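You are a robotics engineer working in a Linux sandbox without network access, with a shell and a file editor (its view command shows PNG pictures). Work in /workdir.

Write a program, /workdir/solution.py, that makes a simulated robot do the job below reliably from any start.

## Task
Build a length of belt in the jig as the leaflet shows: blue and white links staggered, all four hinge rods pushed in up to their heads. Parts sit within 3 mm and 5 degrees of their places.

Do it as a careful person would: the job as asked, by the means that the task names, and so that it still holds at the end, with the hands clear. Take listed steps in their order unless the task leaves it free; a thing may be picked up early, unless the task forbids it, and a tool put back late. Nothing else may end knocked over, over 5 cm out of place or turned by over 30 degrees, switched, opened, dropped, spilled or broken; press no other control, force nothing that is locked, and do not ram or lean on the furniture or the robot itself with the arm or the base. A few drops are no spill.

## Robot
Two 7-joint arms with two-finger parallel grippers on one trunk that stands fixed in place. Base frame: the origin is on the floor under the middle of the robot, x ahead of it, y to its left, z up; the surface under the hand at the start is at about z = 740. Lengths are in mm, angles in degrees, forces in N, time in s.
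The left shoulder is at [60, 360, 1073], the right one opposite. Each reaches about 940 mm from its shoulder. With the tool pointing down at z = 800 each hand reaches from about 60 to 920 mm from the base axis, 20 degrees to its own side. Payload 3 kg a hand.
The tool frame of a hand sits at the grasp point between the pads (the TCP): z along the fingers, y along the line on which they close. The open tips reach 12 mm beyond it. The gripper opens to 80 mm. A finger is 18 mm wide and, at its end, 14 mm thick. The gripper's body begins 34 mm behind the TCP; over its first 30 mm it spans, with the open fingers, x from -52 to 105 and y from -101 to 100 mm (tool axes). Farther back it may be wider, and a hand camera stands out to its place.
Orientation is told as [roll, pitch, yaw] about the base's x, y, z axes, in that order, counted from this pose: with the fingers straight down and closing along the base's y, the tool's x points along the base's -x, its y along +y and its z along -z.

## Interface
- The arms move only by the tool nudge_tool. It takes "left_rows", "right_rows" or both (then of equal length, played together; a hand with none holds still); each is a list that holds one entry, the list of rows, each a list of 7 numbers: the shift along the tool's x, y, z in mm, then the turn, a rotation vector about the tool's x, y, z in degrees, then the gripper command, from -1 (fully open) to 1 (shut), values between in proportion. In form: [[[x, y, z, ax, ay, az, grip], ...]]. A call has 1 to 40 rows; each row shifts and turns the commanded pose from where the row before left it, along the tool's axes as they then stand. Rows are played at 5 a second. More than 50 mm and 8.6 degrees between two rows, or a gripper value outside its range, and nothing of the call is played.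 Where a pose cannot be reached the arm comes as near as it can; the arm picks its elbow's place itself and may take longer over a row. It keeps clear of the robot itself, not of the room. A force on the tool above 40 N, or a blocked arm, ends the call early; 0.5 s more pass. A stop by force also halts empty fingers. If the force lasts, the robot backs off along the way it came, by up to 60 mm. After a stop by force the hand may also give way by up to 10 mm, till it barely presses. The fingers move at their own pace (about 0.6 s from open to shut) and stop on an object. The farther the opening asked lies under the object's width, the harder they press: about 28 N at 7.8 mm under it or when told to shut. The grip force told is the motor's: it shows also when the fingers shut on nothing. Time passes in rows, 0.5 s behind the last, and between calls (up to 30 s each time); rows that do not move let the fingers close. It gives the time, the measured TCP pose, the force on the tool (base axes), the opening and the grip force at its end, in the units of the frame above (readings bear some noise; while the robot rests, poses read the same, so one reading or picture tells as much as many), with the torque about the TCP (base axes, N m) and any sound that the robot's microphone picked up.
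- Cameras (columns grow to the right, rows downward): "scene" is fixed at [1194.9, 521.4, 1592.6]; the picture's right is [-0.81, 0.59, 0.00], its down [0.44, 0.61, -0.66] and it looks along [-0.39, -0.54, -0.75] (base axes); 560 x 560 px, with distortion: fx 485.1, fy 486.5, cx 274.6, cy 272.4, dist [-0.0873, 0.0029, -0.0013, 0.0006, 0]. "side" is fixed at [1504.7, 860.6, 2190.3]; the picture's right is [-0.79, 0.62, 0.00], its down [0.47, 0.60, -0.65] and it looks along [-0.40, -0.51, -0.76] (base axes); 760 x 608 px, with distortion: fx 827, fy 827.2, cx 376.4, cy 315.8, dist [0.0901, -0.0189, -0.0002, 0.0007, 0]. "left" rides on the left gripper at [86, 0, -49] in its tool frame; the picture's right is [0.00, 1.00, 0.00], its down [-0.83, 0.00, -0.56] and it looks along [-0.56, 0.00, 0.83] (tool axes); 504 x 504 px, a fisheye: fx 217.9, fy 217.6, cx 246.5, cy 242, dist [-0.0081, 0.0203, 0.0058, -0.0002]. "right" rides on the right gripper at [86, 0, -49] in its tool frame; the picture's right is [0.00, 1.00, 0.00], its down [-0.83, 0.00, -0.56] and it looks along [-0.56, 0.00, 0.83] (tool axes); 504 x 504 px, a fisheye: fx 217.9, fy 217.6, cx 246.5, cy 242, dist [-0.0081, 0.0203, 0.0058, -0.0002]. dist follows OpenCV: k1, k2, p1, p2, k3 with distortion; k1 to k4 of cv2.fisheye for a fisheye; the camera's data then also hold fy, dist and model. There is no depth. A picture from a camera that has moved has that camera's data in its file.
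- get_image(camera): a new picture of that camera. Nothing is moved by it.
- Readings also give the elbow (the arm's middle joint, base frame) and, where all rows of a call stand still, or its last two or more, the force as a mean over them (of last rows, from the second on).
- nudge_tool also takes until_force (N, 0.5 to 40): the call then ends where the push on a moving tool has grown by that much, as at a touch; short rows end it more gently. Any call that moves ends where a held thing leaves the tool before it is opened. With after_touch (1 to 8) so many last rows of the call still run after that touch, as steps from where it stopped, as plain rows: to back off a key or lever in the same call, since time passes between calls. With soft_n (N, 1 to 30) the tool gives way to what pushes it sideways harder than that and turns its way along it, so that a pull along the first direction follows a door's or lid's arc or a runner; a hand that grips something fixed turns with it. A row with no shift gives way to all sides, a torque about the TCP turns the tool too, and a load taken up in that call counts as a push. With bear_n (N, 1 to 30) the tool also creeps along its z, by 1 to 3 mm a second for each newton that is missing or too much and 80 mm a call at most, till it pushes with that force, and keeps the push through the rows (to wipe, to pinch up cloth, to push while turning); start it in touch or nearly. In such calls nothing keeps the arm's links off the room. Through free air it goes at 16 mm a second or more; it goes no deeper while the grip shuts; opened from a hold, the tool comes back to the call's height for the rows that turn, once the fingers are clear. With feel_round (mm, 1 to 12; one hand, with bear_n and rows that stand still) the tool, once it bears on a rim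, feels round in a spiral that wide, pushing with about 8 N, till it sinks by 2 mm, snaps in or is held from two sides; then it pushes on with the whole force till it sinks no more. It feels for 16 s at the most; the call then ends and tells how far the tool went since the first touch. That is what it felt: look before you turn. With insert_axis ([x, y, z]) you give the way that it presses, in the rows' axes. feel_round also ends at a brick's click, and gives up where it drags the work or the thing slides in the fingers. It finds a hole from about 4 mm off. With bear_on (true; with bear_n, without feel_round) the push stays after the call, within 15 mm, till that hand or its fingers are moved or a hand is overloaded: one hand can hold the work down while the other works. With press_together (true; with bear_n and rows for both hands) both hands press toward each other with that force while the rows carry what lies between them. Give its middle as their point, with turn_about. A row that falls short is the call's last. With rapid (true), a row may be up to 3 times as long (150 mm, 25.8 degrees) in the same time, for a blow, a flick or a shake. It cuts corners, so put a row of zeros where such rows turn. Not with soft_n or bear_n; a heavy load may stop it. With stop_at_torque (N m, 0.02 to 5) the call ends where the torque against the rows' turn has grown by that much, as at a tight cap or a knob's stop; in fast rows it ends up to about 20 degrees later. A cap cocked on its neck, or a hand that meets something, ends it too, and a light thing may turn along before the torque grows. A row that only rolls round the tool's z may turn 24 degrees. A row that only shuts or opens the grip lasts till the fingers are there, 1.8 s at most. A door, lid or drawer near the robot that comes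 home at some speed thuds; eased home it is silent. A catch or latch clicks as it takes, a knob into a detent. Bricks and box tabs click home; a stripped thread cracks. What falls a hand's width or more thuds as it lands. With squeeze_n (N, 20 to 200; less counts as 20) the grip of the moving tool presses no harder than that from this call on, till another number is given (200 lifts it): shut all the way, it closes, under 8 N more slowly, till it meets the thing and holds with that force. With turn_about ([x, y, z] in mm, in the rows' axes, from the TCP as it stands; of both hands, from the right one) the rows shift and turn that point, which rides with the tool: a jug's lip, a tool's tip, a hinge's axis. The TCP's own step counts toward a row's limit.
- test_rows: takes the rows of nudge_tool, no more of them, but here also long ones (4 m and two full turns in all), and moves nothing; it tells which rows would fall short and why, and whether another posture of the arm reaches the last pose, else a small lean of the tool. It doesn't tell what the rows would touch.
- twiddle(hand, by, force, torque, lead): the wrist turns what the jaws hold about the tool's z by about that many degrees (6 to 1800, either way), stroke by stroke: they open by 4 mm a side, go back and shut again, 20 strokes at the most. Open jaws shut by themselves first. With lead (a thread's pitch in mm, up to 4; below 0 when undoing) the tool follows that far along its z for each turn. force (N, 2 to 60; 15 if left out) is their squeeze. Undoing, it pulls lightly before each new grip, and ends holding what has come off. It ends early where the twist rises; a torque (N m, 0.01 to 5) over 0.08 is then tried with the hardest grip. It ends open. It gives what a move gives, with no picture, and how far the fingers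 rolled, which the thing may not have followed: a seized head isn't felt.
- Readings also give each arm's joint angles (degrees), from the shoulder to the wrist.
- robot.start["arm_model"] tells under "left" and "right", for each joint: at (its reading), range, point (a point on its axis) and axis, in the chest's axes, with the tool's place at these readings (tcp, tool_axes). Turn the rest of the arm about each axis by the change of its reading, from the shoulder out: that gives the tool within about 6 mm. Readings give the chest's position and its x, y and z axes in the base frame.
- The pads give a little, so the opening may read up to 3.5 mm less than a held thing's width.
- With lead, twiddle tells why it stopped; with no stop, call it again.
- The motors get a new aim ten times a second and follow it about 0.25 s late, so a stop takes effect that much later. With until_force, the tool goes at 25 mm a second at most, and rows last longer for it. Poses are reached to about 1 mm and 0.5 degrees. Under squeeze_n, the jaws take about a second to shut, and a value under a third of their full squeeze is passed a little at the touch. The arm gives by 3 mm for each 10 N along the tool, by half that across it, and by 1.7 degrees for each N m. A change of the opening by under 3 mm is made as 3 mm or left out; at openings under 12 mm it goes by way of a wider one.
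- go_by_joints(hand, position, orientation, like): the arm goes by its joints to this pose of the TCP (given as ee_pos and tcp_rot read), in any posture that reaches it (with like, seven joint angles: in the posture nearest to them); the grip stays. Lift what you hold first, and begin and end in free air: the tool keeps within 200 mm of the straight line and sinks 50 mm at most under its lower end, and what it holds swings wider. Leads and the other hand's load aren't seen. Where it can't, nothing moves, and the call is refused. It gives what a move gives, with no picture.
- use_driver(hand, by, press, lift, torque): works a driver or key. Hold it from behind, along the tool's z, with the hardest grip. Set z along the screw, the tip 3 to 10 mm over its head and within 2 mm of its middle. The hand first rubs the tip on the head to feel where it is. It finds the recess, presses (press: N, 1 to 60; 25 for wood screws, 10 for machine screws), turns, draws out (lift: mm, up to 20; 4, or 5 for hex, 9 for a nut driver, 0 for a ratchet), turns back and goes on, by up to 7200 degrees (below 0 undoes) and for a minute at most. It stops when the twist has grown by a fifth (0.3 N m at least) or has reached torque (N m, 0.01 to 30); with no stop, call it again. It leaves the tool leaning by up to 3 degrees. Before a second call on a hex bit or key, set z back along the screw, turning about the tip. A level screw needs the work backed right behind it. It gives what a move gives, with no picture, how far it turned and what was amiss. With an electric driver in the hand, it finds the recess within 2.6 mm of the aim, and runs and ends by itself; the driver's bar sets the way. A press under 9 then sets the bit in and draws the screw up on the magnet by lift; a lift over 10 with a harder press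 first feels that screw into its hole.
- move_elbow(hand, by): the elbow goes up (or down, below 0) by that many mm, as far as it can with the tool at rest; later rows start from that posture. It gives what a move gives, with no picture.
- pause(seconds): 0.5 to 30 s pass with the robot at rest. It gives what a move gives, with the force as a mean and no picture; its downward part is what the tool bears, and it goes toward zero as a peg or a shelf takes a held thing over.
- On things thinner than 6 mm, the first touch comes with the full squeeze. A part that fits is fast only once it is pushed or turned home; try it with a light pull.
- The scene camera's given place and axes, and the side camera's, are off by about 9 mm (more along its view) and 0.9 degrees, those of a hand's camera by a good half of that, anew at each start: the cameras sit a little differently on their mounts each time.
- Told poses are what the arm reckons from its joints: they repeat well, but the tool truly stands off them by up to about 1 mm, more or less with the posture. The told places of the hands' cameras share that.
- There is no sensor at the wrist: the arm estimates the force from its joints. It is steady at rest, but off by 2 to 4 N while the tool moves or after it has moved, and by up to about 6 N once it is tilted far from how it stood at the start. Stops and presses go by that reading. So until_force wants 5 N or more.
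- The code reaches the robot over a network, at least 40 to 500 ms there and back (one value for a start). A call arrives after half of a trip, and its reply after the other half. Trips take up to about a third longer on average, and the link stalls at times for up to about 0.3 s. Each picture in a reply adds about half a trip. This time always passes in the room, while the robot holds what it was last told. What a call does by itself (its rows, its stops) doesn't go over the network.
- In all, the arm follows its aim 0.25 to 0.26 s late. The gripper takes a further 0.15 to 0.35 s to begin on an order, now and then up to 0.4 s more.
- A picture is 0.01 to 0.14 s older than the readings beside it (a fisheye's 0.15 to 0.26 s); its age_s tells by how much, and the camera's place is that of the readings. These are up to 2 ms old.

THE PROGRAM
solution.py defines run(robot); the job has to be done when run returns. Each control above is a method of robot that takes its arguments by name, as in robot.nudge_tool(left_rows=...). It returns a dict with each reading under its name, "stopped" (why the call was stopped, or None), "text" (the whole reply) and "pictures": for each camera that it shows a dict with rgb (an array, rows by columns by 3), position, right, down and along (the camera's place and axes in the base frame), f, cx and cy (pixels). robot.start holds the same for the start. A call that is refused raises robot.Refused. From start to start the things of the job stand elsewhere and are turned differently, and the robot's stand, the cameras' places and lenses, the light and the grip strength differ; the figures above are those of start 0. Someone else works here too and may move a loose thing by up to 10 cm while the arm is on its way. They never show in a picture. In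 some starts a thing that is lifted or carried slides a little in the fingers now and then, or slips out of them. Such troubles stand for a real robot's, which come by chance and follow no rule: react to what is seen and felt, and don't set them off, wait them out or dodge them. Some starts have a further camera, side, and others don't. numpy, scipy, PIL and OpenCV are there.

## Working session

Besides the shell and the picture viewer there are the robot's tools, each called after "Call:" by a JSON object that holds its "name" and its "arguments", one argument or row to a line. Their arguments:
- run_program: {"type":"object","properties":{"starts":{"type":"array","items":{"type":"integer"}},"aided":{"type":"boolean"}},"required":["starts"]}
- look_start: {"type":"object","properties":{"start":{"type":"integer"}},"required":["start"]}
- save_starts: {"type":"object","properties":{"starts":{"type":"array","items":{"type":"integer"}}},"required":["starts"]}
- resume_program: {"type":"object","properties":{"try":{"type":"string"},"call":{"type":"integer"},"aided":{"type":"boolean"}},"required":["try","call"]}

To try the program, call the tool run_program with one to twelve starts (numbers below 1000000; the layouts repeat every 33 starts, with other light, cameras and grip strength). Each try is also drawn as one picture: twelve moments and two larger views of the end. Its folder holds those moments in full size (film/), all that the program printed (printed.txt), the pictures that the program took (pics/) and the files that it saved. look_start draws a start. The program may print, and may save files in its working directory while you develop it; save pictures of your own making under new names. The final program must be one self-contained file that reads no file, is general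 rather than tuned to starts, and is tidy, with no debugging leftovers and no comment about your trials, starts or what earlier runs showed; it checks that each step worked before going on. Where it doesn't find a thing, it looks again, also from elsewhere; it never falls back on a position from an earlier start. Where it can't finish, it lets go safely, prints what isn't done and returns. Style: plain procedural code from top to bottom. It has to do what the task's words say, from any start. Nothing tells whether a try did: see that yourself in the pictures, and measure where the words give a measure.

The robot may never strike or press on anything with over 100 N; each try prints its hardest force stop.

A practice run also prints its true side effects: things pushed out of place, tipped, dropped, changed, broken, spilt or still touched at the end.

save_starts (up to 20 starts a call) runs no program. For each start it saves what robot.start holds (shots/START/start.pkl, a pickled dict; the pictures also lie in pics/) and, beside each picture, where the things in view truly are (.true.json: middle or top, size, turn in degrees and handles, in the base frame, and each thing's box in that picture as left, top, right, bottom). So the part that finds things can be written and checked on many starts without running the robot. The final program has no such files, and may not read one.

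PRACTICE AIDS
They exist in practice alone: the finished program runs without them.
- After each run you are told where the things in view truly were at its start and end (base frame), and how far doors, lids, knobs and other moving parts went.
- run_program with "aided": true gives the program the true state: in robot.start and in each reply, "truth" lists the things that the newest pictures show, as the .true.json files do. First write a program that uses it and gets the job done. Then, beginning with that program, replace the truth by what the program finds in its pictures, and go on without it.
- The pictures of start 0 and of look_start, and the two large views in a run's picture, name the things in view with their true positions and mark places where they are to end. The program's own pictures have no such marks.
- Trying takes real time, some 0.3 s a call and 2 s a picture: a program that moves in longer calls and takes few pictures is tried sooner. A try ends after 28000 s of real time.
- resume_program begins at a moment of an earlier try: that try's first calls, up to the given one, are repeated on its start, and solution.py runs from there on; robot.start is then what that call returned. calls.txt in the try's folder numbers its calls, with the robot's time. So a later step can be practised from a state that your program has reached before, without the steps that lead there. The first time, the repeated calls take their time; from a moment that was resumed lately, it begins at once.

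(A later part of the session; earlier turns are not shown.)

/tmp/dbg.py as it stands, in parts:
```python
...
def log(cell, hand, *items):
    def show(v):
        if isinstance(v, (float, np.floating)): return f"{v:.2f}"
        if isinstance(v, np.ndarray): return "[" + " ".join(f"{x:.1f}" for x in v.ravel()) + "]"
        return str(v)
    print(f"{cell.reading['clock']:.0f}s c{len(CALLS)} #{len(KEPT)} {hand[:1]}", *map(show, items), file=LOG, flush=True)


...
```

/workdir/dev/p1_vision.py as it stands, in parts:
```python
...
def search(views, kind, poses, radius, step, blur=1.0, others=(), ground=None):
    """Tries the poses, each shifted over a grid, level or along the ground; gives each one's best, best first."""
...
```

```bash
cd /workdir; python3 - <<'E'
import glob,re,numpy as np
rows=[];n=0
for f in sorted(glob.glob('runs/0*/printed.txt')):
    first=False
    for l in open(f):
        if 'PLAN ROD' in l: first=True
        if 'in hand rod' in l and first:
            first=False;n+=1
            v=[float(x) for x in re.findall(r'-?\d+\.?\d*(?:e-?\d+)?',l.split('in hand rod')[1])]
            if len(v)>=6 and (abs(v[4])>2.5 or abs(v[2])>2): rows.append((f.split('/')[1],v))
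print(n)
for r in rows: print(r)
E
grep -l LEVELLED runs/*/printed.txt; cat dev/h_droop.py; cat dev/t_mock.py | head -80; sed -n 118,145p dev/p3_robot.py; sed -n 1430,1457p solution.py
```

```text
0


# test hook: takes the rods with the hand leaning more than the program believes, as if they had drooped
TRIED = set()
real_pick = pick_up


def pick_up(cell, part, plan):
    k = len(cell.gaps)
    if part.kind == "rod" and k not in TRIED and on_rest(part.pose):
        extra = (12, 15, 9, 17)[k]
        lean = np.degrees(np.arcsin(plan.hold[0, 2]))
        grip = frame(plan.grip[:3, 3]) @ frame(turn=(0, extra + 14 - abs(lean), 0)) @ frame(-plan.grip[:3, 3]) @ plan.grip
        if abs(grip[0, 2]) < abs(plan.grip[0, 2]):
            grip = frame(plan.grip[:3, 3]) @ frame(turn=(0, -(extra + 14 - abs(lean)), 0)) @ frame(-plan.grip[:3, 3]) @ plan.grip
        cost = effort(plan.hand, [plan.start @ grip], obstacles(cell, part))[0]
        log(cell, plan.hand, "TESTDROOP", k, lean, np.degrees(np.arcsin(grip[0, 2])), cost)
        if cost < 120:
            plan.grip = grip
            if real_pick(cell, part, plan):
                TRIED.add(k)
                return True
            return False
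    return real_pick(cell, part, plan)
from t_plan import *
for p in ('p3_robot','p4_task'): exec(open(p+'.py').read())
np.set_printoptions(precision=0,suppress=True,linewidth=220)
LOGS=[]; V=True
def log(cell,hand,*a): LOGS.append(a)
def mark(*a): pass
def keep(*a): pass
def rows_ik(h,Ts,q):
    q=np.array(q,float); Q=[]; M=[]
    for T in Ts:
        for it in range(12):
            now,P,A=chain(h,q[None]); e=np.r_[T[:3,3]-now[0,:3,3],300*Rotation.from_matrix(T[:3,:3]@now[0,:3,:3].T).as_rotvec()]
            if norm(e)<.2: break
            J=np.hstack([np.cross(A[0],now[0,:3,3]-P[0]),300*A[0]]).T
            q=np.clip(q+np.degrees(J.T@np.linalg.solve(J@J.T+30*np.eye(6),e)),*ARMS[h].limits)
        Q.append(q.copy()); M.append(norm(e))
    return np.array(Q),np.array(M)
class Mock:
    class Refused(Exception): pass
    def __init__(s,n):
        s.start=pickle.load(open(f'/workdir/shots/{n}/start.pkl','rb')); s.r={k:v for k,v in s.start.items() if k!='pictures'}; s.r.update(stopped=None,text='')
        s.T={h:toolpose(s.r,h) for h in HANDS}; s.held=0; s.n=0; s.worst=(-99,); s.bad=[]; s.cell=None; s.t=0
    def set(s,h,T,q):
        s.T[h]=T; s.r=dict(s.r); s.r[h+'_ee_pos']=list(T[:3,3]); s.r[h+'_tcp_rot']=list(Rotation.from_matrix((T@DOWN)[:3,:3]).as_euler('xyz',degrees=True)); s.r[h+'_joint angles']=list(q); return s.r
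    def check(s,h,Q,what):
        tools,joints,axes=chain(h,Q); j,al,ac,rad=ARM_BALLS.T; axes[:,::2]*=-SIDE[h]
        P=np.hstack([joints[:,j]+al[:,None]*axes[:,j]+ac[:,None]*axes[:,j+1],HAND_POINTS@tools[:,:3,:3].transpose(0,2,1)+tools[:,None,:3,3]])
        D=np.r_[rad,np.zeros(len(HAND_POINTS))]-room_at(s.hard,P); l=D.max()+2; what=what+str(D.max(0).argmax())
        if l>0 and V: print('   !!',what,round(l),h,'from',s.T[h][:3,3],Q[0],'->',chain(h,Q)[0][-1][:3,3],Q[-1],'\n      ',[x for x in LOGS if x[0].startswith('PLAN')][-1:],[x for x in LOGS if x[0]=='travel'][-1])
        if l>s.worst[0]: s.worst=(round(l,1),what,s.T[h][:3,3].round())
    def nudge_tool(s,**k):
        h='left' if 'left_rows' in k else 'right'; T=s.T[h]; Ts=[]
        for r in k[h+'_rows'][0]:
            assert norm(r[:3])<=50 and norm(r[3:6])<=8.6; T=T@frame(r[:3],r[3:6]); Ts.append(T)
        q,m=rows_ik(h,Ts,s.r[h+'_joint angles']); s.check(h,q,'rows'); s.t+=.7+.2*len(Ts)
        if m.max()>2 and V: print('   miss',m,q[0],q[-1],[x for x in LOGS if x[0].startswith('PLAN')][-1:],LOGS[-1])
        if m.max()>2: s.bad.append(('rows miss',round(m.max()),T[:3,3].round()))
        s.set(h,T,q[-1]); s.r[h+'_opening']=max((1-r[6])*40,s.held); return s.r
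    def go_by_joints(s,hand,position,orientation,like):
        T=frame(position); T[:3,:3]=Rotation.from_euler('xyz',orientation,degrees=True).as_matrix(); T=T@DOWN; s.n+=1
        e=apart(chain(hand,np.array([like]))[0][0],T); q0=np.array(s.r[hand+'_joint angles']); s.t+=1.3+abs(q0-like).max()/45
        if e>2: s.bad.append(('go miss',round(e),np.round(position)))
        s.check(hand,np.linspace(q0,like,30),'go'); return s.set(hand,T,like)
def look(cell,hand): return {'tool':measured(cell,hand),'hand':hand}
def close_fit(cell,view,part):
    cell.robot.held=11 if part.kind=='rod' else 5.3; return part.pose,1
def see_in_hand(*a): return True
def jig_in(cell,*a): return cell.jig
def inside_belt(*a): return True
def tip_hidden(*a): return False
def seated(*a): return True
def measure_rod(cell,hand,y): cell.gaps[y]=-1; return True
lg=let_go
def let_go(cell,hand,o=None): cell.robot.held=0; lg(cell,hand,o)
pr=push_rod
def push_rod(cell,*a): cell.robot.held=0; return pr(cell,*a)
def get_bearings(cell):
    for h in HANDS:
        for o in OVERVIEWS[:2]: overview(cell,h,*o)
    cell.jig,cell.leaflet=jig,leaf
    [look_at(cell, hand, cell.jig[:3, 3], 150, twist) for hand in HANDS[::-1] for twist in (60, -40, -140)]
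    cell.loose=[SimpleNamespace(kind=k,pose=p,score=1,misses=0) for k,p in links+rods]; cell.rests=[('rest',p) for k,p in rods]
    if s%8==0:
        for h in HANDS:
            for o in OVERVIEWS[2:]: overview(cell,h,*o)
    return True
for s in map(int,sys.argv[1:]):
    t0=time.time(); jig,leaf,links,rods=scene(s); R=Mock(s); R.hard=solids_of([('leaflet',leaf),('jig',jig)]); LOGS.clear(); run(R)
    tr=[l for l in LOGS if l[0]=='travel']
    print(s,'travels',len(tr),'strides',R.n,'sim',round(R.t),'worst',R.worst,'maxrows',max(l[4] for l in tr),'bad',R.bad[:4],'costs',[round(l[5] if l[0]=='PLAN' else l[3]) for l in LOGS if l[0] in ('PLAN','PLAN ROD')],f'{time.time()-t0:.0f}s',flush=True)
    return True


def travel(cell, hand, goal, work=(), part=None):
    """Brings the hand to the goal, or as low over it as is clear; tells whether nothing stopped it.

    The other hand makes way, and the elbow is set for the poses of the work with the part.
    """
    other = HANDS[hand == "left"]
    if apart(goal, parking(hand)) > 1:
        park(cell, other)
    half, held = cell.opening[hand] / 2 + 17, part if holding(cell, hand) else None
    carried = [box(-10, 10, -half, half, -10, 12)] + ([place(inv(held.grip), UNDERSIDES[held.kind])] if held else [])
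    solids = obstacles(cell, held) + [LOW_THINGS]
    swing = min(SWINGS, key=lambda swing: effort(hand, work or [goal], obstacles(cell)[:2], [swing]).max())
    ends = np.array([cell.reading[hand + "_joint angles"], joints_for(hand, goal[None], swing)[0][0]])
    lift = max(lift_needed(hand, ends, solids, carried)[1], 0)
    for berth in (16, 8, 0):
        if lift_needed(hand, ends, widened(solids, berth)[:2], carried).max() < 50:
            break
    solids = widened(solids, berth)
    poses, angles = route(hand, station(hand, cell.aim[hand], ends[0]), station(hand, goal, ends[1]), solids, carried)
    log(cell, hand, "travel", goal[:3, 3], yaw_of(goal), "rows", len(poses), "top", poses[:, 2, 3].max(), "swing", swing, "lift", lift, "berth", berth)  #DBG
    return (move(cell, hand, poses[0], 12, 0) and follow(cell, hand, poses, angles, solids, carried)
            and move(cell, hand, raised(goal, min(lift, poses[-1, 2, 3] - goal[2, 3]))))


def parking(hand):
def lay_link(cell, hand, part, end):
    """Lowers the held link into the jig, steering by the link and the jig in one picture; tells whether it is in."""
    if not carry(cell, hand, part, raised(end, 36), [end]):
        return False
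    blocked = 0
    for attempt in range(7):
        view = look(cell, hand)
        if blocked == 2 or not see_in_hand(cell, view, part):
            break
        jig = jig_in(cell, view, [(part.kind, view["tool"] @ inv(part.grip))])
        goal = jig @ inv(cell.jig) @ end @ part.grip
        off = apart(view["tool"], raised(goal, 18))
        if off > 6:
            move(cell, hand, raised(goal, max(view["tool"][2, 3] - goal[2, 3], 18)), still=0)
            if creep(cell, hand, raised(goal, 18), 12, 5) > 5:
                break
        if settle(cell, hand, raised(goal, 18)) and off < 2:
            creep(cell, hand, raised(goal, -0.3), 7, 2)
            if holding(cell, hand) and measured(cell, hand)[2, 3] - goal[2, 3] < 2:
                cell.opening[hand] = 16
                move(cell, hand, raised(cell.aim[hand], 0.9), still=4)      # so that the fingers don't drag the link
                rise(cell, hand, 45)
                return True
            blocked += 1
            move(cell, hand, raised(goal, 18), 5)
    return False
```

```bash
cd /workdir; ls -la runs/043_start5*/printed.txt | head -3; for f in runs/047_start133 runs/036_*  runs/031_*; do ls $f | tr '\n' ' '; wc -l $f/printed.txt; done 2>/dev/null | head -8; grep -rh "in hand" runs/047_start133/*.txt | head -3; cat dev/p9_debug.py | head -60; cat dev/build.py
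```

```text
-rw-r--r-- 1 agent agent   0 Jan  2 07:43 runs/043_start546/printed.txt
-rw-r--r-- 1 agent agent   0 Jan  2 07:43 runs/043_start548/printed.txt
-rw-r--r-- 1 agent agent   0 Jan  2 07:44 runs/043_start549/printed.txt
calls.pkl calls.txt fallen.pkl film film.png log.txt pics printed.txt solution.py views.pkl 1 runs/047_start133/printed.txt
calls.txt film film.png pics printed.txt solution.py 0 runs/036_start528/printed.txt
calls.txt film film.png pics printed.txt solution.py 0 runs/036_start529/printed.txt
calls.txt film film.png pics printed.txt solution.py 0 runs/036_start530/printed.txt
calls.txt film film.png pics printed.txt solution.py 0 runs/036_start532/printed.txt
calls.txt film film.png pics printed.txt solution.py 0 runs/036_start534/printed.txt
calls.txt film film.png pics printed.txt solution.py 6 runs/036_start535/printed.txt
calls.txt film film.png pics printed.txt solution.py 0 runs/036_start537/printed.txt
119s c64 #12 l in hand white [-12.3 0.4 0.6] [0.7 1.7 0.3] 0.44 0.84
144s c81 #14 l in hand blue [0.4 0.2 -5.6] [-0.1 -0.6 0.0] 0.33 0.81
153s c90 #15 l in hand blue [-0.1 -0.1 0.1] [-0.1 0.1 -0.1] 0.81 0.81


import pickle, time, traceback
KEPT = []
T0 = time.time()
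LOG = open("log.txt", "w") if __name__ != "offline" else None
CALLS = []
FALLEN = []


class Spy:
    def __init__(self, robot):
        self.inner, self.start, self.Refused = robot, robot.start, robot.Refused

    def __getattr__(self, name):
        def call(**arguments):
            reply = getattr(self.inner, name)(**arguments)
            CALLS.append((name, arguments, {k: v for k, v in reply.items() if k != "pictures"}))
            for text in reply["text"].split("\n"):
                if any(word in text for word in ("leant", "thud", "blocked", "left the", "sound", "click", "knock")):
                    print(f"{reply['clock']:.0f}s call {len(CALLS)} NOTE", text[:200], file=LOG, flush=True)
            return reply
        return call


def log(cell, hand, *items):
    def show(v):
        if isinstance(v, (float, np.floating)): return f"{v:.2f}"
        if isinstance(v, np.ndarray): return "[" + " ".join(f"{x:.1f}" for x in v.ravel()) + "]"
        return str(v)
    print(f"{cell.reading['clock']:.0f}s c{len(CALLS)} #{len(KEPT)} {hand[:1]}", *map(show, items), file=LOG, flush=True)


def keep(cell, view):
    view["number"] = len(KEPT)
    KEPT.append(dict({k: v for k, v in view.items() if k not in ("image", "fields")}, marks=[], laid=list(cell.laid), jig=cell.jig, leaflet=cell.leaflet, clock=cell.reading["clock"]))


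def mark(cell, view, kind, pose):
    KEPT[view["number"]]["marks"].append((kind, pose))


inner_run, inner_look = run, look


def look(cell, hand):
    view = inner_look(cell, hand)
    keep(cell, view)
    return view


def run(robot):
    try:
        inner_run(Spy(robot))
    finally:
        print("real time", round(time.time() - T0), "cpu", round(time.process_time()))
        pickle.dump(FALLEN, open("fallen.pkl", "wb"))
        pickle.dump(KEPT, open("views.pkl", "wb"))
        pickle.dump(({k: v for k, v in robot.start.items() if k != "pictures"}, CALLS), open("calls.pkl", "wb"))
import sys
final=len(sys.argv)>1 and sys.argv[1]=='final'
s=''.join(open(f'/workdir/dev/{p}.py').read() for p in ['p1_vision','p2_arm','p3_robot','p4_task'])
if final: s=''.join(l for l in s.splitlines(True) if not l.rstrip().endswith('#DBG'))
else: s+=open('/workdir/dev/p9_debug.py').read()
if len(sys.argv)>1 and not final: s+=open(f'/workdir/dev/{sys.argv[1]}.py').read()
compile(s,'solution.py','exec'); open('/workdir/solution.py','w').write(s); print(len(s.splitlines()),'lines')
```

```bash
cd /workdir; python3 - <<'E'
import glob,re,numpy as np
rows=[];n=0
for f in sorted(glob.glob('runs/0*/log.txt')):
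    first=False
    hook='TESTDROOP' in open(f).read()
    if hook: continue
    for l in open(f):
        if 'PLAN ROD' in l: first=True
        if 'in hand rod' in l and first:
            first=False;n+=1
            v=[float(x) for x in re.findall(r'-?\d+\.?\d*(?:e-?\d+)?',l.split('in hand rod')[1])]
            if len(v)>=6 and (abs(v[4])>2.5 or abs(v[2])>2): rows.append((f.split('/')[1],v))
print(n)
for r in rows: print(r)
print('links')
n=0
for f in sorted(glob.glob('runs/0*/log.txt')):
    if 'TEST' in open(f).read(): continue
    for l in open(f):
        m=re.search('in hand (white|blue) ',l)
        if m:
            n+=1
            v=[float(x) for x in re.findall(r'-?\d+\.?\d*(?:e-?\d+)?',l[m.end():])]
            if len(v)>=8 and (abs(v[4])>4 or abs(v[2])>2.5) and max(v[6:8])>0.6: print(f.split('/')[1],m.group(1),v)
print(n)
E
grep -c LEVELLED runs/*/log.txt | grep -v ":0"
```

```text
186
('013_start106', [0.5, 0.0, -0.2, -0.0, -4.2, -0.2, 0.61, 0.63])
('030_start311', [0.1, 0.0, -0.6, 0.0, -2.6, -0.1, 0.76, 0.76])
links
012_start82 blue [0.3, 0.2, -6.4, -0.0, -0.1, -0.0, 0.19, 0.81]
013_start102 blue [-0.5, -0.6, -2.6, -1.3, -0.2, 0.0, 0.29, 0.82]
013_start102 blue [-0.1, 0.1, -6.4, -0.0, 0.1, -0.1, 0.19, 0.79]
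013_start102 blue [0.5, -0.1, -3.5, -0.6, -0.2, -0.2, 0.75, 0.75]
013_start102 blue [-0.4, -0.1, -2.8, 0.2, 0.7, 0.2, 0.78, 0.78]
013_start106 blue [0.1, 0.1, -6.9, 0.0, 0.4, -0.1, 0.28, 0.87]
013_start112 white [-0.3, 0.1, -3.3, -0.2, -0.2, -0.2, 0.4, 0.86]
013_start112 blue [-0.4, 0.1, -3.2, 0.1, 0.1, -0.1, 0.34, 0.78]
013_start112 blue [-0.2, 0.3, 4.0, 0.4, 0.0, 0.2, 0.29, 0.74]
013_start112 blue [0.4, -0.0, -2.7, 0.1, -0.9, -0.0, 0.74, 0.74]
013_start112 blue [-5.5, 2.0, 0.1, 4.4, 15.2, 0.6, 0.14, 0.8]
013_start112 blue [-5.6, -0.7, 0.4, -2.1, 12.5, 0.2, 0.21, 0.66]
013_start112 blue [-2.9, -1.4, -1.2, -3.6, 5.8, 0.1, 0.14, 0.67]
013_start112 blue [0.0, 0.4, -4.9, 0.9, -0.2, 0.2, 0.22, 0.74]
013_start112 blue [0.7, 0.1, -6.7, -0.2, -0.2, -0.2, 0.2, 0.69]
013_start112 blue [0.2, 0.6, -3.0, 1.5, -0.3, 0.5, 0.86, 0.86]
013_start112 blue [-0.6, -0.2, -4.4, -0.8, 2.4, 0.1, 0.27, 0.72]
013_start112 blue [-0.6, 0.0, -5.1, -0.3, 3.9, 0.3, 0.23, 0.72]
013_start119 blue [-5.2, 0.3, -8.9, 0.9, 13.9, 0.1, 0.35, 0.79]
013_start122 white [0.2, 0.2, -6.6, 0.2, 0.0, 0.1, 0.26, 0.82]
013_start122 white [-1.1, 0.1, -5.7, -0.2, 0.9, 0.2, 0.2, 0.82]
017_start133 white [0.5, 0.1, -3.5, -0.1, -1.3, 0.3, 0.45, 0.86]
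017_start136 white [-0.6, 0.0, -3.6, -0.5, 0.4, -0.6, 0.41, 0.83]
017_start136 white [-0.1, -0.2, -3.3, -0.4, 0.4, 0.2, 0.36, 0.81]
017_start141 blue [-1.0, -0.2, -3.0, -0.5, -0.2, -0.1, 0.29, 0.71]
029_start193 white [1.4, -0.8, -3.5, -1.1, 2.2, 0.4, 0.76, 0.76]
030_start311 blue [0.0, -0.1, -6.8, -0.4, -0.4, -0.0, 0.27, 0.75]
030_start318 white [-0.4, 0.1, -4.1, -0.0, -0.3, 0.1, 0.33, 0.78]
030_start318 blue [-0.6, 0.1, -5.6, -0.1, 0.2, -0.0, 0.18, 0.78]
030_start318 white [-1.4, 0.2, -6.7, 0.4, 1.1, 0.3, 0.35, 0.86]
037_start535 white [-0.2, -0.1, -5.9, -0.5, -0.3, -0.1, 0.32, 0.93]
037_start535 white [-0.5, -0.3, -3.5, -0.5, 0.9, 0.0, 0.87, 0.87]
039_start535 blue [1.5, 0.1, -2.8, -0.2, -3.3, -0.1, 0.8, 0.8]
039_start535 blue [1.9, 0.3, 0.1, 0.6, -4.8, 0.4, 0.8, 0.8]
039_start535 blue [2.8, 0.1, -0.1, 0.2, -6.6, 0.2, 0.81, 0.81]
039_start535 blue [2.9, -0.0, 0.2, 0.0, -7.4, -0.0, 0.8, 0.8]
039_start535 blue [3.8, -0.1, 0.2, 0.0, -9.2, -0.1, 0.76, 0.76]
039_start535 blue [3.2, 0.2, 0.2, -0.1, -8.9, -0.2, 0.51, 0.84]
039_start535 white [0.1, -0.1, -4.7, -0.1, -0.2, -0.2, 0.83, 0.83]
040_start535 blue [2.1, 0.1, -3.3, 0.2, -4.2, -0.1, 0.82, 0.82]
041_start535 blue [1.9, -0.1, -3.5, -0.3, -4.2, 0.3, 0.57, 0.9]
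041_start535 blue [0.0, 0.0, -6.0, -0.1, -0.3, -0.0, 0.19, 0.77]
041_start535 white [0.9, -0.3, -6.2, -0.7, -2.7, -0.4, 0.36, 0.83]
042_start535 white [0.7, -0.0, -5.0, -0.1, -1.6, 0.0, 0.52, 0.8]
042_start535 blue [0.2, 0.1, -6.4, -0.2, -0.5, -0.1, 0.21, 0.77]
042_start535 blue [-0.3, -0.0, -6.0, -0.2, 0.1, 0.1, 0.24, 0.76]
045_start568 blue [0.6, -0.1, -5.7, -0.1, -0.1, -0.1, 0.23, 0.8]
1444
runs/032_start104/log.txt:4
runs/032_start106/log.txt:3
runs/032_start305/log.txt:3
runs/032_start307/log.txt:3
runs/032_start313/log.txt:4
runs/032_start318/log.txt:3
runs/032_start32/log.txt:4
```

```bash
cd /workdir; cat dev/h_drop.py; for s in 144 148; do echo == $s; grep -v "settled\|stride\|  jig" runs/047_start$s/log.txt | tail -42 | cut -c1-200; done
```

```text
# test hook: lets parts fall near or on the jig
RNG = np.random.default_rng(0)
DROPPED = set()
real_lay, real_thread, real_bearings = lay_link, thread_rod, get_bearings


def get_bearings(cell):
    global RNG
    RNG = np.random.default_rng(int(abs(cell.reading["left_ee_pos"][0] * 1000 + cell.reading["pictures"]["left"]["rgb"].sum() % 997)))
    return real_bearings(cell)


def let_fall(cell, hand, part, end, box_):
    for t in range(200):
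        goal = end @ flat(0, 0, 0, RNG.uniform(-40, 40))
        goal[:3, 3] = place(cell.jig, (RNG.uniform(*box_[:2]), RNG.uniform(*box_[2:]), 36 + 7 * (part.kind == "rod")))
        if effort(hand, [goal @ part.grip], obstacles(cell, part))[0] < 60:
            break
    if carry(cell, hand, part, goal, [goal]):
        log(cell, hand, "TESTDROP", part.kind, place(inv(cell.jig), goal[:3, 3]))
        set_fingers(cell, hand, 30)
        rise(cell, hand, 25)
        set_fingers(cell, hand, 0)


def lay_link(cell, hand, part, end):
    k = len(cell.laid)
    if k in (1, 3, 4, 6, 7) and k not in DROPPED:
        DROPPED.add(k)
        let_fall(cell, hand, part, end, (-100, 100, -100, 100))
    return real_lay(cell, hand, part, end)


def thread_rod(cell, hand, part, hinge):
    k = 10 + len(cell.gaps)
    if k in (10, 12, 13) and k not in DROPPED:
        DROPPED.add(k)
        let_fall(cell, hand, part, hinge, (60, 200, -70, 70))
    return real_thread(cell, hand, part, hinge)
== 144
1136s c603 #82 r travel [630.7 -204.0 801.0] 90.07 rows 13 top 865.00 swing 0 lift 0 berth 16
1142s c607 #83 r close rod [630.4 -201.9 747.6] -89.91 moved 0.56 0.85 aslant [-1.6 -0.1 -1.7] [0.0 0.4 -0.0] 0.81
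1146s c609 #83 r down 0.39 [-0.3 -0.2 0.1]
1148s c610 #83 r gripped 10.90 31.10 [-1.1, -0.6, 1.5]
1148s c610 #83 r travel [678.6 -227.8 785.5] 90.05 rows 4 top 799.87 swing 0 lift 2.00 berth 16
1152s c614 #84 r in hand rod [-0.7 0.0 -0.6] [0.0 -0.0 -0.2] 0.79 0.79
0s c614 #84 r eye over rod [91.3 4.9 44.0]
1152s c614 #84 r tip [16.8 0.9 1.7]
1154s c617 #85 r in hand rod [-0.5 -0.0 -0.2] [-0.0 -0.0 0.0] 0.82 0.82
0s c617 #85 r eye over rod [91.8 4.9 44.2]
1154s c617 #85 r tip [0.1 0.1 0.1]
1166s c620 #85 r threading (0, 0) 62.21 [61.8 -0.3 1.2] [-0.6, -0.4, -0.2]
1170s c623 #86 r travel [678.5 -145.1 785.7] 90.05 rows 2 top 786.83 swing 0 lift 0.16 berth 16
1184s c628 #86 r pushed [-2.2 0.6 -1.1] [-0.7, -2.6, 1.9]
1187s c631 #87 r ROD GAP 38 [-1.0 0.2 0.6] 0.73
1187s c631 #87 r PLAN ROD 76 [460.0 -364.4 759.0] 17.78 roll 6.00 [6.0 -14.0 -0.7]
1187s c631 #87 r travel [460.0 -365.5 807.9] 68.11 rows 16 top 830.67 swing 0 lift 0 berth 16
1193s c635 #88 r close rod [459.0 -363.5 759.1] -112.00 moved 1.32 0.91 aslant [1.1 0.1 0.9] [-0.0 -0.3 0.0] 0.91
1197s c637 #88 r down 0.27 [-0.2 0.1 0.2]
1199s c638 #88 r gripped 11.10 30.40 [-1.3, 3.0, 1.4]
1199s c638 #88 r travel [702.6 -35.3 816.9] 58.96 rows 19 top 820.04 swing 0 lift 0.73 berth 16
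1206s c642 #88 r TESTDROP rod [64.1 62.8 43.0]
1215s c647 #88 r FIND AGAIN rod [702.9 -34.1 838.9]
1215s c647 #88 r travel [728.0 -6.0 896.0] 69.75 rows 5 top 896.00 swing 0 lift 0 berth 16
1219s c651 #89 r   about rod[811. -86. 759.]0.70
1219s c651 #89 r travel [740.7 29.3 900.9] 159.75 rows 15 top 900.90 swing 0 lift 0 berth 16
1225s c655 #90 r   about rod[811. -86. 759.]0.47 rod[819. -86. 746.]0.82
1225s c655 #90 r FALLEN rod 0.82 [818.6 -85.8 746.4] -102.38 1.05
1225s c655 #90 r travel [430.0 -500.0 1070.0] 15.00 rows 28 top 1070.00 swing 0 lift 0 berth 16
1234s c659 #90 l travel [500.0 290.0 1065.0] -0.00 rows 11 top 1070.00 swing 0 lift 0 berth 16
1238s c663 #91 l travel [770.0 230.0 1065.0] -0.00 rows 13 top 1065.00 swing 0 lift 0 berth 16
1244s c667 #92  found rod [818.7 -86.3 745.9] -102.17 0.49
1244s c667 #92 l travel [500.0 290.0 1065.0] -0.00 rows 13 top 1065.00 swing 0 lift 0 berth 16
1250s c671 #93 l travel [770.0 230.0 1065.0] -0.00 rows 13 top 1065.00 swing 0 lift 0 berth 16
1255s c675 #94  found rod [818.7 -86.3 745.9] -102.26 0.47
1255s c675 #94 l travel [500.0 290.0 1065.0] -0.00 rows 13 top 1065.00 swing 0 lift 0 berth 16
1262s c679 #95 l travel [770.0 230.0 1065.0] -0.00 rows 13 top 1065.00 swing 0 lift 0 berth 16
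1267s c683 #96  found rod [818.6 -86.0 745.9] -102.31 0.49
1267s c683 #96 l travel [500.0 290.0 1065.0] -0.00 rows 13 top 1065.00 swing 0 lift 0 berth 16
1274s c687 #97 l travel [770.0 230.0 1065.0] -0.00 rows 13 top 1065.00 swing 0 lift 0 berth 16
1279s c691 #98  found rod [813.2 -79.4 759.0] -101.69 0.53
1279s c691 #98 l travel [430.0 500.0 1070.0] -15.00 rows 20 top 1070.00 swing 0 lift 0 berth 16
== 148
1402s c666 #89 l travel [672.9 31.7 896.0] 24.19 rows 24 top 896.00 swing 0 lift 0 berth 16
1412s c671 #90 l   about
1412s c671 #90 l FALLEN rod 0.74 [697.4 122.0 787.8] 94.00 0.19
1412s c671 #90 l travel [653.4 6.4 865.0] -70.71 rows 13 top 896.00 swing 0 lift 0 berth 16
1448s c675 #91 l SEAT 6 [-0.2 0.9 0.5] [-0.0 -0.3 0.1] 0.88
1448s c675 #91 l SEAT 7 [0.0 0.2 -0.1] [0.3 -0.1 -0.1] 0.83
1448s c675 #91 l PLAN ROD 38 [697.4 122.0 787.8] 14.75 roll 0.00 [-0.0 -14.0 -0.0]
1448s c675 #91 l travel [697.3 123.0 841.3] -86.00 rows 7 top 865.00 swing 0 lift 0 berth 16
1455s c679 #92 l close rod [697.6 121.5 787.6] 93.99 moved 0.58 0.81 aslant [-0.1 0.0 -0.1] [-0.0 -0.2 0.0] 0.81
1460s c681 #92 l down 0.85 [-0.0 0.8 0.3]
1462s c682 #92 l gripped 11.00 35.80 [0.8, 3.4, -1.8]
1462s c682 #92 l travel [671.7 277.9 785.5] -89.96 rows 8 top 819.31 swing 0 lift 2.00 berth 16
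1467s c686 #93 l in hand rod [-0.3 -0.0 -0.4] [0.0 -0.0 -0.2] 0.80 0.80
0s c686 #93 l eye over rod [94.9 3.4 40.3]
1467s c686 #93 l tip [18.3 0.1 1.0]
1476s c694 #94 l in hand rod [-0.1 -0.0 -0.0] [0.0 0.0 0.1] 0.80 0.80
0s c694 #94 l eye over rod [94.9 3.2 40.3]
1476s c694 #94 l tip [-0.4 0.1 1.2]
1502s c707 #94 l threading (0, 0) 60.59 [59.8 0.4 -0.4] [-1.3, 2.9, -1.0]
1506s c710 #95 l travel [671.7 193.5 785.7] -89.96 rows 3 top 786.17 swing 0 lift 0.16 berth 16
1522s c715 #95 l pushed [-2.2 -0.4 -1.1] [0.2, 6.3, -0.5]
1525s c718 #96 l ROD GAP 38 [-1.1 0.7 0.5] 0.88
1525s c718 #96 l PLAN ROD 76 [867.9 448.1 759.1] 34.71 roll 12.00 [11.9 -13.9 -1.5]
1525s c718 #96 l travel [867.0 449.1 808.0] -86.76 rows 17 top 830.67 swing 0 lift 0 berth 16
1534s c722 #97 l close rod [868.5 447.3 759.1] 93.18 moved 1.01 0.89 aslant [1.3 0.2 1.2] [-0.0 -0.4 0.1] 0.89
1545s c729 #97 l down 0.44 [-0.4 0.2 0.1]
1547s c730 #97 l gripped 11.00 35.60 [-0.1, 4.2, 0.0]
1547s c730 #97 l travel [644.2 109.3 816.8] -126.59 rows 19 top 816.84 swing 0 lift 0 berth 16
1556s c734 #97 l TESTDROP rod [87.7 66.4 43.0]
1566s c739 #97 l FIND AGAIN rod [643.3 108.0 837.9]
1566s c739 #97 l travel [586.4 84.5 896.0] -69.95 rows 11 top 896.00 swing 0 lift 0 berth 16
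1572s c743 #98 l   about rod[571. 145. 759.]0.80
1572s c743 #98 l FALLEN rod 0.80 [571.0 144.8 758.9] 74.86 0.01
1572s c743 #98 l travel [500.0 290.0 1065.0] -0.00 rows 13 top 1065.00 swing 0 lift 0 berth 16
1578s c747 #99  found rod [566.0 147.9 759.0] 74.56 0.57
1578s c747 #99 l travel [500.0 290.0 1065.0] -0.00 rows 2 top 1065.00 swing 0 lift 0 berth 16
1584s c751 #100  found rod [566.8 150.4 759.0] 74.55 0.51
1584s c751 #100 l travel [500.0 290.0 1065.0] -0.00 rows 2 top 1065.00 swing 0 lift 0 berth 16
1589s c755 #101  found rod [566.8 150.4 759.0] 74.56 0.51
1589s c755 #101 l travel [500.0 290.0 1065.0] -0.00 rows 2 top 1065.00 swing 0 lift 0 berth 16
1594s c759 #102  found rod [571.7 142.9 745.9] 75.05 0.53
1594s c759 #102 l travel [430.0 500.0 1070.0] -15.00 rows 11 top 1070.00 swing 0 lift 0 berth 16
```

```bash
cd /workdir; sed -n 776,992p solution.py
```

```text
def rib_grip(pitch, offset=0.0, skew=0.0, roll=0.0):
    """The fingertips astride a link's rib, just above its body."""
    angle = np.radians(pitch)
    return tool_at(offset, 0, 16.3 + 12 * np.cos(angle) + 9 * abs(np.sin(angle)) + 0.3 * abs(roll), skew, pitch, roll)


def head_grip(lean, roll, height):
    """The fingers on a rod's head, leaning towards its tip; the camera looks along the rod from behind."""
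    return frame(turn=(roll, 0, 0)) @ tool_at(1, 0, height, 180, -lean)


def head_push(lean, roll, yaw):
    """The edge of the shut fingertips against the back of a rod's head."""
    side = 1 if yaw == 0 else -1
    return frame(turn=(roll, 0, 0)) @ tool_at(8, 0, -2.5, yaw, side * lean) @ frame((-9 * side, 0, -12))


def cheapest(plans):
    return min(plans, key=lambda plan: plan.cost, default=SimpleNamespace(cost=np.inf))


def plan_transfers(links, goal, solids):
    """For each link, the easiest way to take it to the goal in one grip."""
    starts, ends = np.array([[link, link @ HALF_TURN] for link in links]), np.array([goal, goal @ HALF_TURN])
    plans = [[] for _ in links]
    for hand, pitch in itertools.product(HANDS, (0, -9, 9, -17, 17, -24, 24)):
        grip = rib_grip(pitch)
        laying = effort(hand, ends @ grip, solids) + abs(pitch)
        if laying.min() < np.inf:
            taking = effort(hand, starts.reshape(-1, 4, 4) @ grip, solids).reshape(-1, 2)
            for k, costs in enumerate(taking):
                plans[k].append(SimpleNamespace(
                    cost=costs.min() + laying.min() + norm(links[k][:3, 3] - shoulder_of(hand)) / 50, hand=hand,
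                    start=starts[k, costs.argmin()], grip=grip, hold=grip, end=ends[laying.argmin()], opening=24))
    return [cheapest(options) for options in plans]


def outline_of(kind):
    return np.array([(x, y, 5) for x in 12.5 * np.arange(-CELLS[kind], CELLS[kind] + 1, 2) for y in (-25, 0, 25)])


def fingers_of(opening):
    """Points on the outside of the two fingers, in the tool's frame."""
    return np.array([(x, side * (opening / 2 + y), z) for x in (-9, 9) for side in (-1, 1)
                     for y, z in ((0, 12), (14, 12), (14, -8), (21, -15), (28, -23))])


def awkward_grips(kind, link, solids):
    """Grips for a link that lies far off or hemmed in, the easiest first.

    The fingers may come askew to the rib: they turn the link as they shut.
    """
    far = 12.5 * CELLS[kind] - 13
    skews = (0, 20, -20, 38, -38, 55, -55) + ((70, -70) if kind == "white" else ())
    pitches = (0, -15, -25, -32, 15, 22, 27, 30, 33, 37, 42, 46)
    choices = list(itertools.product(pitches, (0, far, -far), skews, (0, 10, -10)))
    choices += itertools.product((0, 8, -8, 15, -15), (0, far, -far), skews[:3], (5, -5, 15, -15, 20, -20))
    openings = [min(15 + 18 * abs(np.tan(np.radians(skew))) + abs(skew) / 6, 59) for _, _, skew, _ in choices]
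    grips, plans = np.array([rib_grip(*choice) for choice in choices]), []
    fingers = np.array([place(grip, fingers_of(opening)) for grip, opening in zip(grips, openings)])
    for hand, start in itertools.product(HANDS, (link, link @ HALF_TURN)):
        room = room_at(solids, place(start, fingers)).min(1)
        costs = effort(hand, start @ grips, solids) + abs(np.array(choices)) @ (1, 0.4, 0.6, 5)
        costs += np.where(room < 0, np.inf, 8 * np.maximum(4 - room, 0))
        for k in np.argsort(costs)[:30]:
            pitch, offset, skew, _ = choices[k]
            turned = place(start @ flat(offset, 0, 0, skew) @ flat(-offset, 0, 0), outline_of(kind))
            squeeze = max(1 - room_at(solids, turned).min(), 0) if skew else 0
            opening = openings[k] + np.clip(room[k] - 3, 0, 7)
            plans.append(SimpleNamespace(cost=costs[k] + 10 * squeeze, hand=hand, start=start, grip=grips[k],
                                         hold=rib_grip(pitch, offset), opening=opening))
    return sorted((plan for plan in plans if plan.cost < np.inf), key=lambda plan: plan.cost)


def righting_grips(kind, link, solids):
    """Grips for an overturned link, the easiest first; it is set down tipped over to its next resting pose."""
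    x, z, tip, opening = RIGHTING[kind]
    tipped, plans = frame((-12.5 * CELLS[kind], 0, 0), (0, tip, 0)), []
    tipped = raised(tipped, 1 - place(tipped, SHAPES[kind]["points"])[:, 2].min())
    starts, leans = ([link, link @ HALF_TURN], (-30, -42, -54)) if tip > 90 else ([link], (0, -15, -30))
    leeway = 10 if link[2, 3] > TABLE + 3 else 2        # the jig's bounds take in the room between its rails
    for start, lean, yaw, up, roll in itertools.product(starts, leans, (0, 180), (0, 6, 12), (0, 12, -12)):
        grip, hold = (frame((x, 0, z + up), (0, lean, 0)) @ tool_at(0, 0, 0, yaw, 0, angle) for angle in (roll, 0))
        drop = max(MARGIN + 4 - place(tipped @ hold, HAND_POINTS)[:, 2].min(), 0)
        fingers = place(start @ grip, fingers_of(opening))
        crowding = max(-room_at(solids, fingers).min(), 0)
        for hand in HANDS if crowding < leeway and fingers[:, 2].min() > link[2, 3] + 2 else []:
            cost = effort(hand, [start @ grip], solids)[0] + drop ** 2 / 4 + up + 2 * abs(roll) + 4 * crowding
            plans.append(SimpleNamespace(cost=cost, hand=hand, start=start, grip=grip, opening=opening,
                                         hold=raised(tipped @ hold, drop)))
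    return sorted((plan for plan in plans if plan.cost < 90), key=lambda plan: plan.cost)


def loose_grips(kind, link, solids):
    return (righting_grips if kind in OVERTURNED else awkward_grips)(kind, link, solids)


def free_spots(kind, link, goal, jig, solids):
    """Poses on the bench where a link may be set down, each with the cost of going on from there to the goal."""
    spots = place(jig, [(x, y, -JIG_HEIGHT) for x in range(-420, 421, 28) for y in range(-196, 197, 28)])
    spots = spots[remoteness(spots) < 850]
    ends = np.array([flat(*spot, yaw) for spot in spots for yaw in range(0, 180, 45)])
    room = room_at(solids, outline_of(kind) @ ends[:, :3, :3].transpose(0, 2, 1) + ends[:, None, :3, 3]).min(1)
    costs = norm(ends[:, :3, 3] - link[:3, 3], axis=1) / 12 + np.maximum(30 - room, 0)
    free = np.flatnonzero(room > 14)
    free = free[np.argsort(costs[free])[:750:3]]
    costs = costs[free] + [min(plan.cost, 200) for plan in plan_transfers(ends[free], goal, solids)]
    return np.concatenate([ends[free], ends[free] @ HALF_TURN]), np.tile(costs, 2)


def best_spot(hand, tool, hold, spots, solids):
    """Of the free spots, the best for a hand that stands at this pose with this hold, and its cost."""
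    ends, costs = spots
    turns = np.array([joints_for(hand, tools, 0)[0][:, 6] for tools in (ends @ hold, np.array([tool] * len(ends)))])
    costs = costs + effort(hand, ends @ hold, solids) + abs(turns[0] - turns[1]) / 8
    return ends[costs.argmin()], costs.min()


def plan_fetch(kind, link, goal, jig, solids):
    """A way to set a link down on a free spot from which it can be taken to the goal."""
    plans = loose_grips(kind, link, solids)[:12]
    spots = plans and free_spots(kind, link, goal, jig, solids)
    for plan in plans:
        plan.end, onward = best_spot(plan.hand, plan.start @ plan.grip, plan.hold, spots, solids)
        plan.cost += onward
    return cheapest(plans)


# What may serve as a comb to sweep a link along: its outline, how it stands over the bench, and the grips on it.
COMBS = {"fingers": (np.vstack([box(-14, 14, -14, 14, 0, 0), box(-20, 20, -20, 20, 30, 30)]), flat(0, 0, 7),
                     [tool_at(0, 0, 13, yaw, pitch) for yaw in (0, 90, 180, 270) for pitch in (0, 15)]),
         "blue": (UNDERSIDES["blue"], flat(0, 0, 3), [rib_grip(pitch, 37) for pitch in (50, 42, 34, 26)]),
         "rod": (UNDERSIDES["rod"], frame((0, 0, ROD_REST), (0, -5, 0)),
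                 [tool_at(1, 0, 4, 0, pitch) for pitch in (50, 42, 34, 26)])}


def sweeping_ways(kind, link, comb, solids):
    """Strokes in which the side of a comb pushes a link square-on, along an arc that bends towards the hand.

    Each is given by the comb's poses, where the link ends, and a cost.
    """
    outline, stance, _ = COMBS[comb]
    length, width = -outline[0, :2]
    ways = []
    for side, yaw, step in itertools.product((-1, 1), range(0, 360, 8), (28, 16)):
        arc = [flat(*link[:2, 3], TABLE, yaw) @ matrix_power(flat(0, -step * side, 0, 6 * side), k) for k in range(6)]
        aside = side * (abs(place(inv(arc[0]) @ link, BOUNDS[kind])[:, 1]).max() + width + 4)
        middles = np.array(arc)[:, :3, 3] + (0, 0, 5)
        passing, far = room_at(solids, middles), np.maximum(remoteness(middles), 780)
        for beyond in {min(length, 30), min(length, 20), 10} if far[-1] <= far[0] and passing.min() > 18 else []:
            stroke = arc @ flat(length - beyond, aside, 0) @ stance
            room = room_at(solids, [place(pose, outline) for pose in stroke]).min()
            cost = 2 * far[-1] + 3 * max(70 - passing[-1], 0) + 10 * max(10 - room, 0) + 4 * (min(length, 30) - beyond)
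            ways += [(stroke, arc[-1], cost)] if room > 0 else []
    return ways


def plan_sweep(link, parts, solids):
    """A way to sweep a link to a nearer or freer spot: with the shut fingers, or with a blue link or a rod in them."""
    plans = []
    for comb, (_, _, grips) in COMBS.items():
        ways = sweeping_ways(link.kind, link.pose, comb, solids)
        starts = [(part, start) for part in parts if part.kind == comb and part is not link
                  for start in (part.pose, part.pose @ HALF_TURN)[:1 + (comb == "blue")]]
        for hand, grip in itertools.product(HANDS, grips) if ways else []:
            takings = [(effort(hand, [start @ grip], solids)[0], part, start) for part, start in starts]
            taking, part, start = min(takings, key=lambda entry: entry[0], default=(0, None, None))
            if taking < np.inf and (part or comb == "fingers"):
                strokes, ends, costs = map(np.array, zip(*ways))
                costs += taking + effort_along(hand, strokes.swapaxes(0, 1), grip, solids)
                plans.append(SimpleNamespace(cost=costs.min(), hand=hand, part=part, start=start, grip=grip, hold=grip,
                                             stroke=strokes[costs.argmin()], end=ends[costs.argmin()], opening=21))
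    return cheapest(plans)


def on_rest(rod):
    return abs(rod[2, 3] - TABLE - ROD_REST) < 3


def along(hinge, gaps):
    """The poses of a rod that sticks out of the hinge by these gaps."""
    return [hinge @ flat(gap, 0, 0) for gap in gaps]


def plan_rod(rods, hinge, solids):
    """The easiest way to take one of the rods by its head and to bring it in along the hinge line."""
    plans, rolls = [], np.array(ROLLS)
    for hand, lean in itertools.product(HANDS, (14, 8, 20, 2, -6)):
        grips = np.array([head_grip(lean, roll, 4) for roll in rolls])
        threading = effort_along(hand, along(hinge, THREADING), grips, solids) + abs(rolls) + abs(lean - 14)
        threading += 15 * (not 8 <= lean <= 14)     # the gripper or the head would hide the rod's tip
        for rod in rods if threading.min() < np.inf else []:
            height, tilting = (4, 1) if on_rest(rod.pose) else (8.5, 5)
            grips = np.array([head_grip(lean, roll, height) for roll in rolls[:5]])
            taking = effort(hand, rod.pose @ grips, solids) + tilting * abs(rolls[:5])
            plans.append(SimpleNamespace(
                cost=taking.min() + threading.min() + 5 * rod.misses + norm(rod.pose[:3, 3] - shoulder_of(hand)) / 50,
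                hand=hand, part=rod, start=rod.pose, grip=grips[taking.argmin()], hold=grips[taking.argmin()],
                end=hinge @ frame(turn=(rolls[threading.argmin()] - rolls[taking.argmin()], 0, 0)), opening=21))
    return cheapest(plans)


def plan_stroke(hinge, first, last, contact, choices, solids, used):
    """The easiest way to move a rod along its hinge, with the hand that was used last if that will do."""
    grips, plans = np.array([contact(*choice) for choice in choices]), []
    for hand in HANDS:
        costs = effort_along(hand, along(hinge, np.linspace(first, last, 7)), grips, solids)
        costs += abs(np.array(choices)) @ (0.5, 1, -0.1) + 30 * (hand != used)
        plans.append(SimpleNamespace(cost=costs.min(), hand=hand, grip=grips[costs.argmin()]))
    return cheapest(plans)


# ---------------------------------------------------------------- moving the hands

LOW_THINGS = np.array([[0, 0, 1, -TABLE - 28]])     # a part may lie anywhere on the bench
TALL_THINGS = np.array([[0, 0, 1, -TABLE - 270]])   # and the leaflet may stand anywhere, till it is found
```

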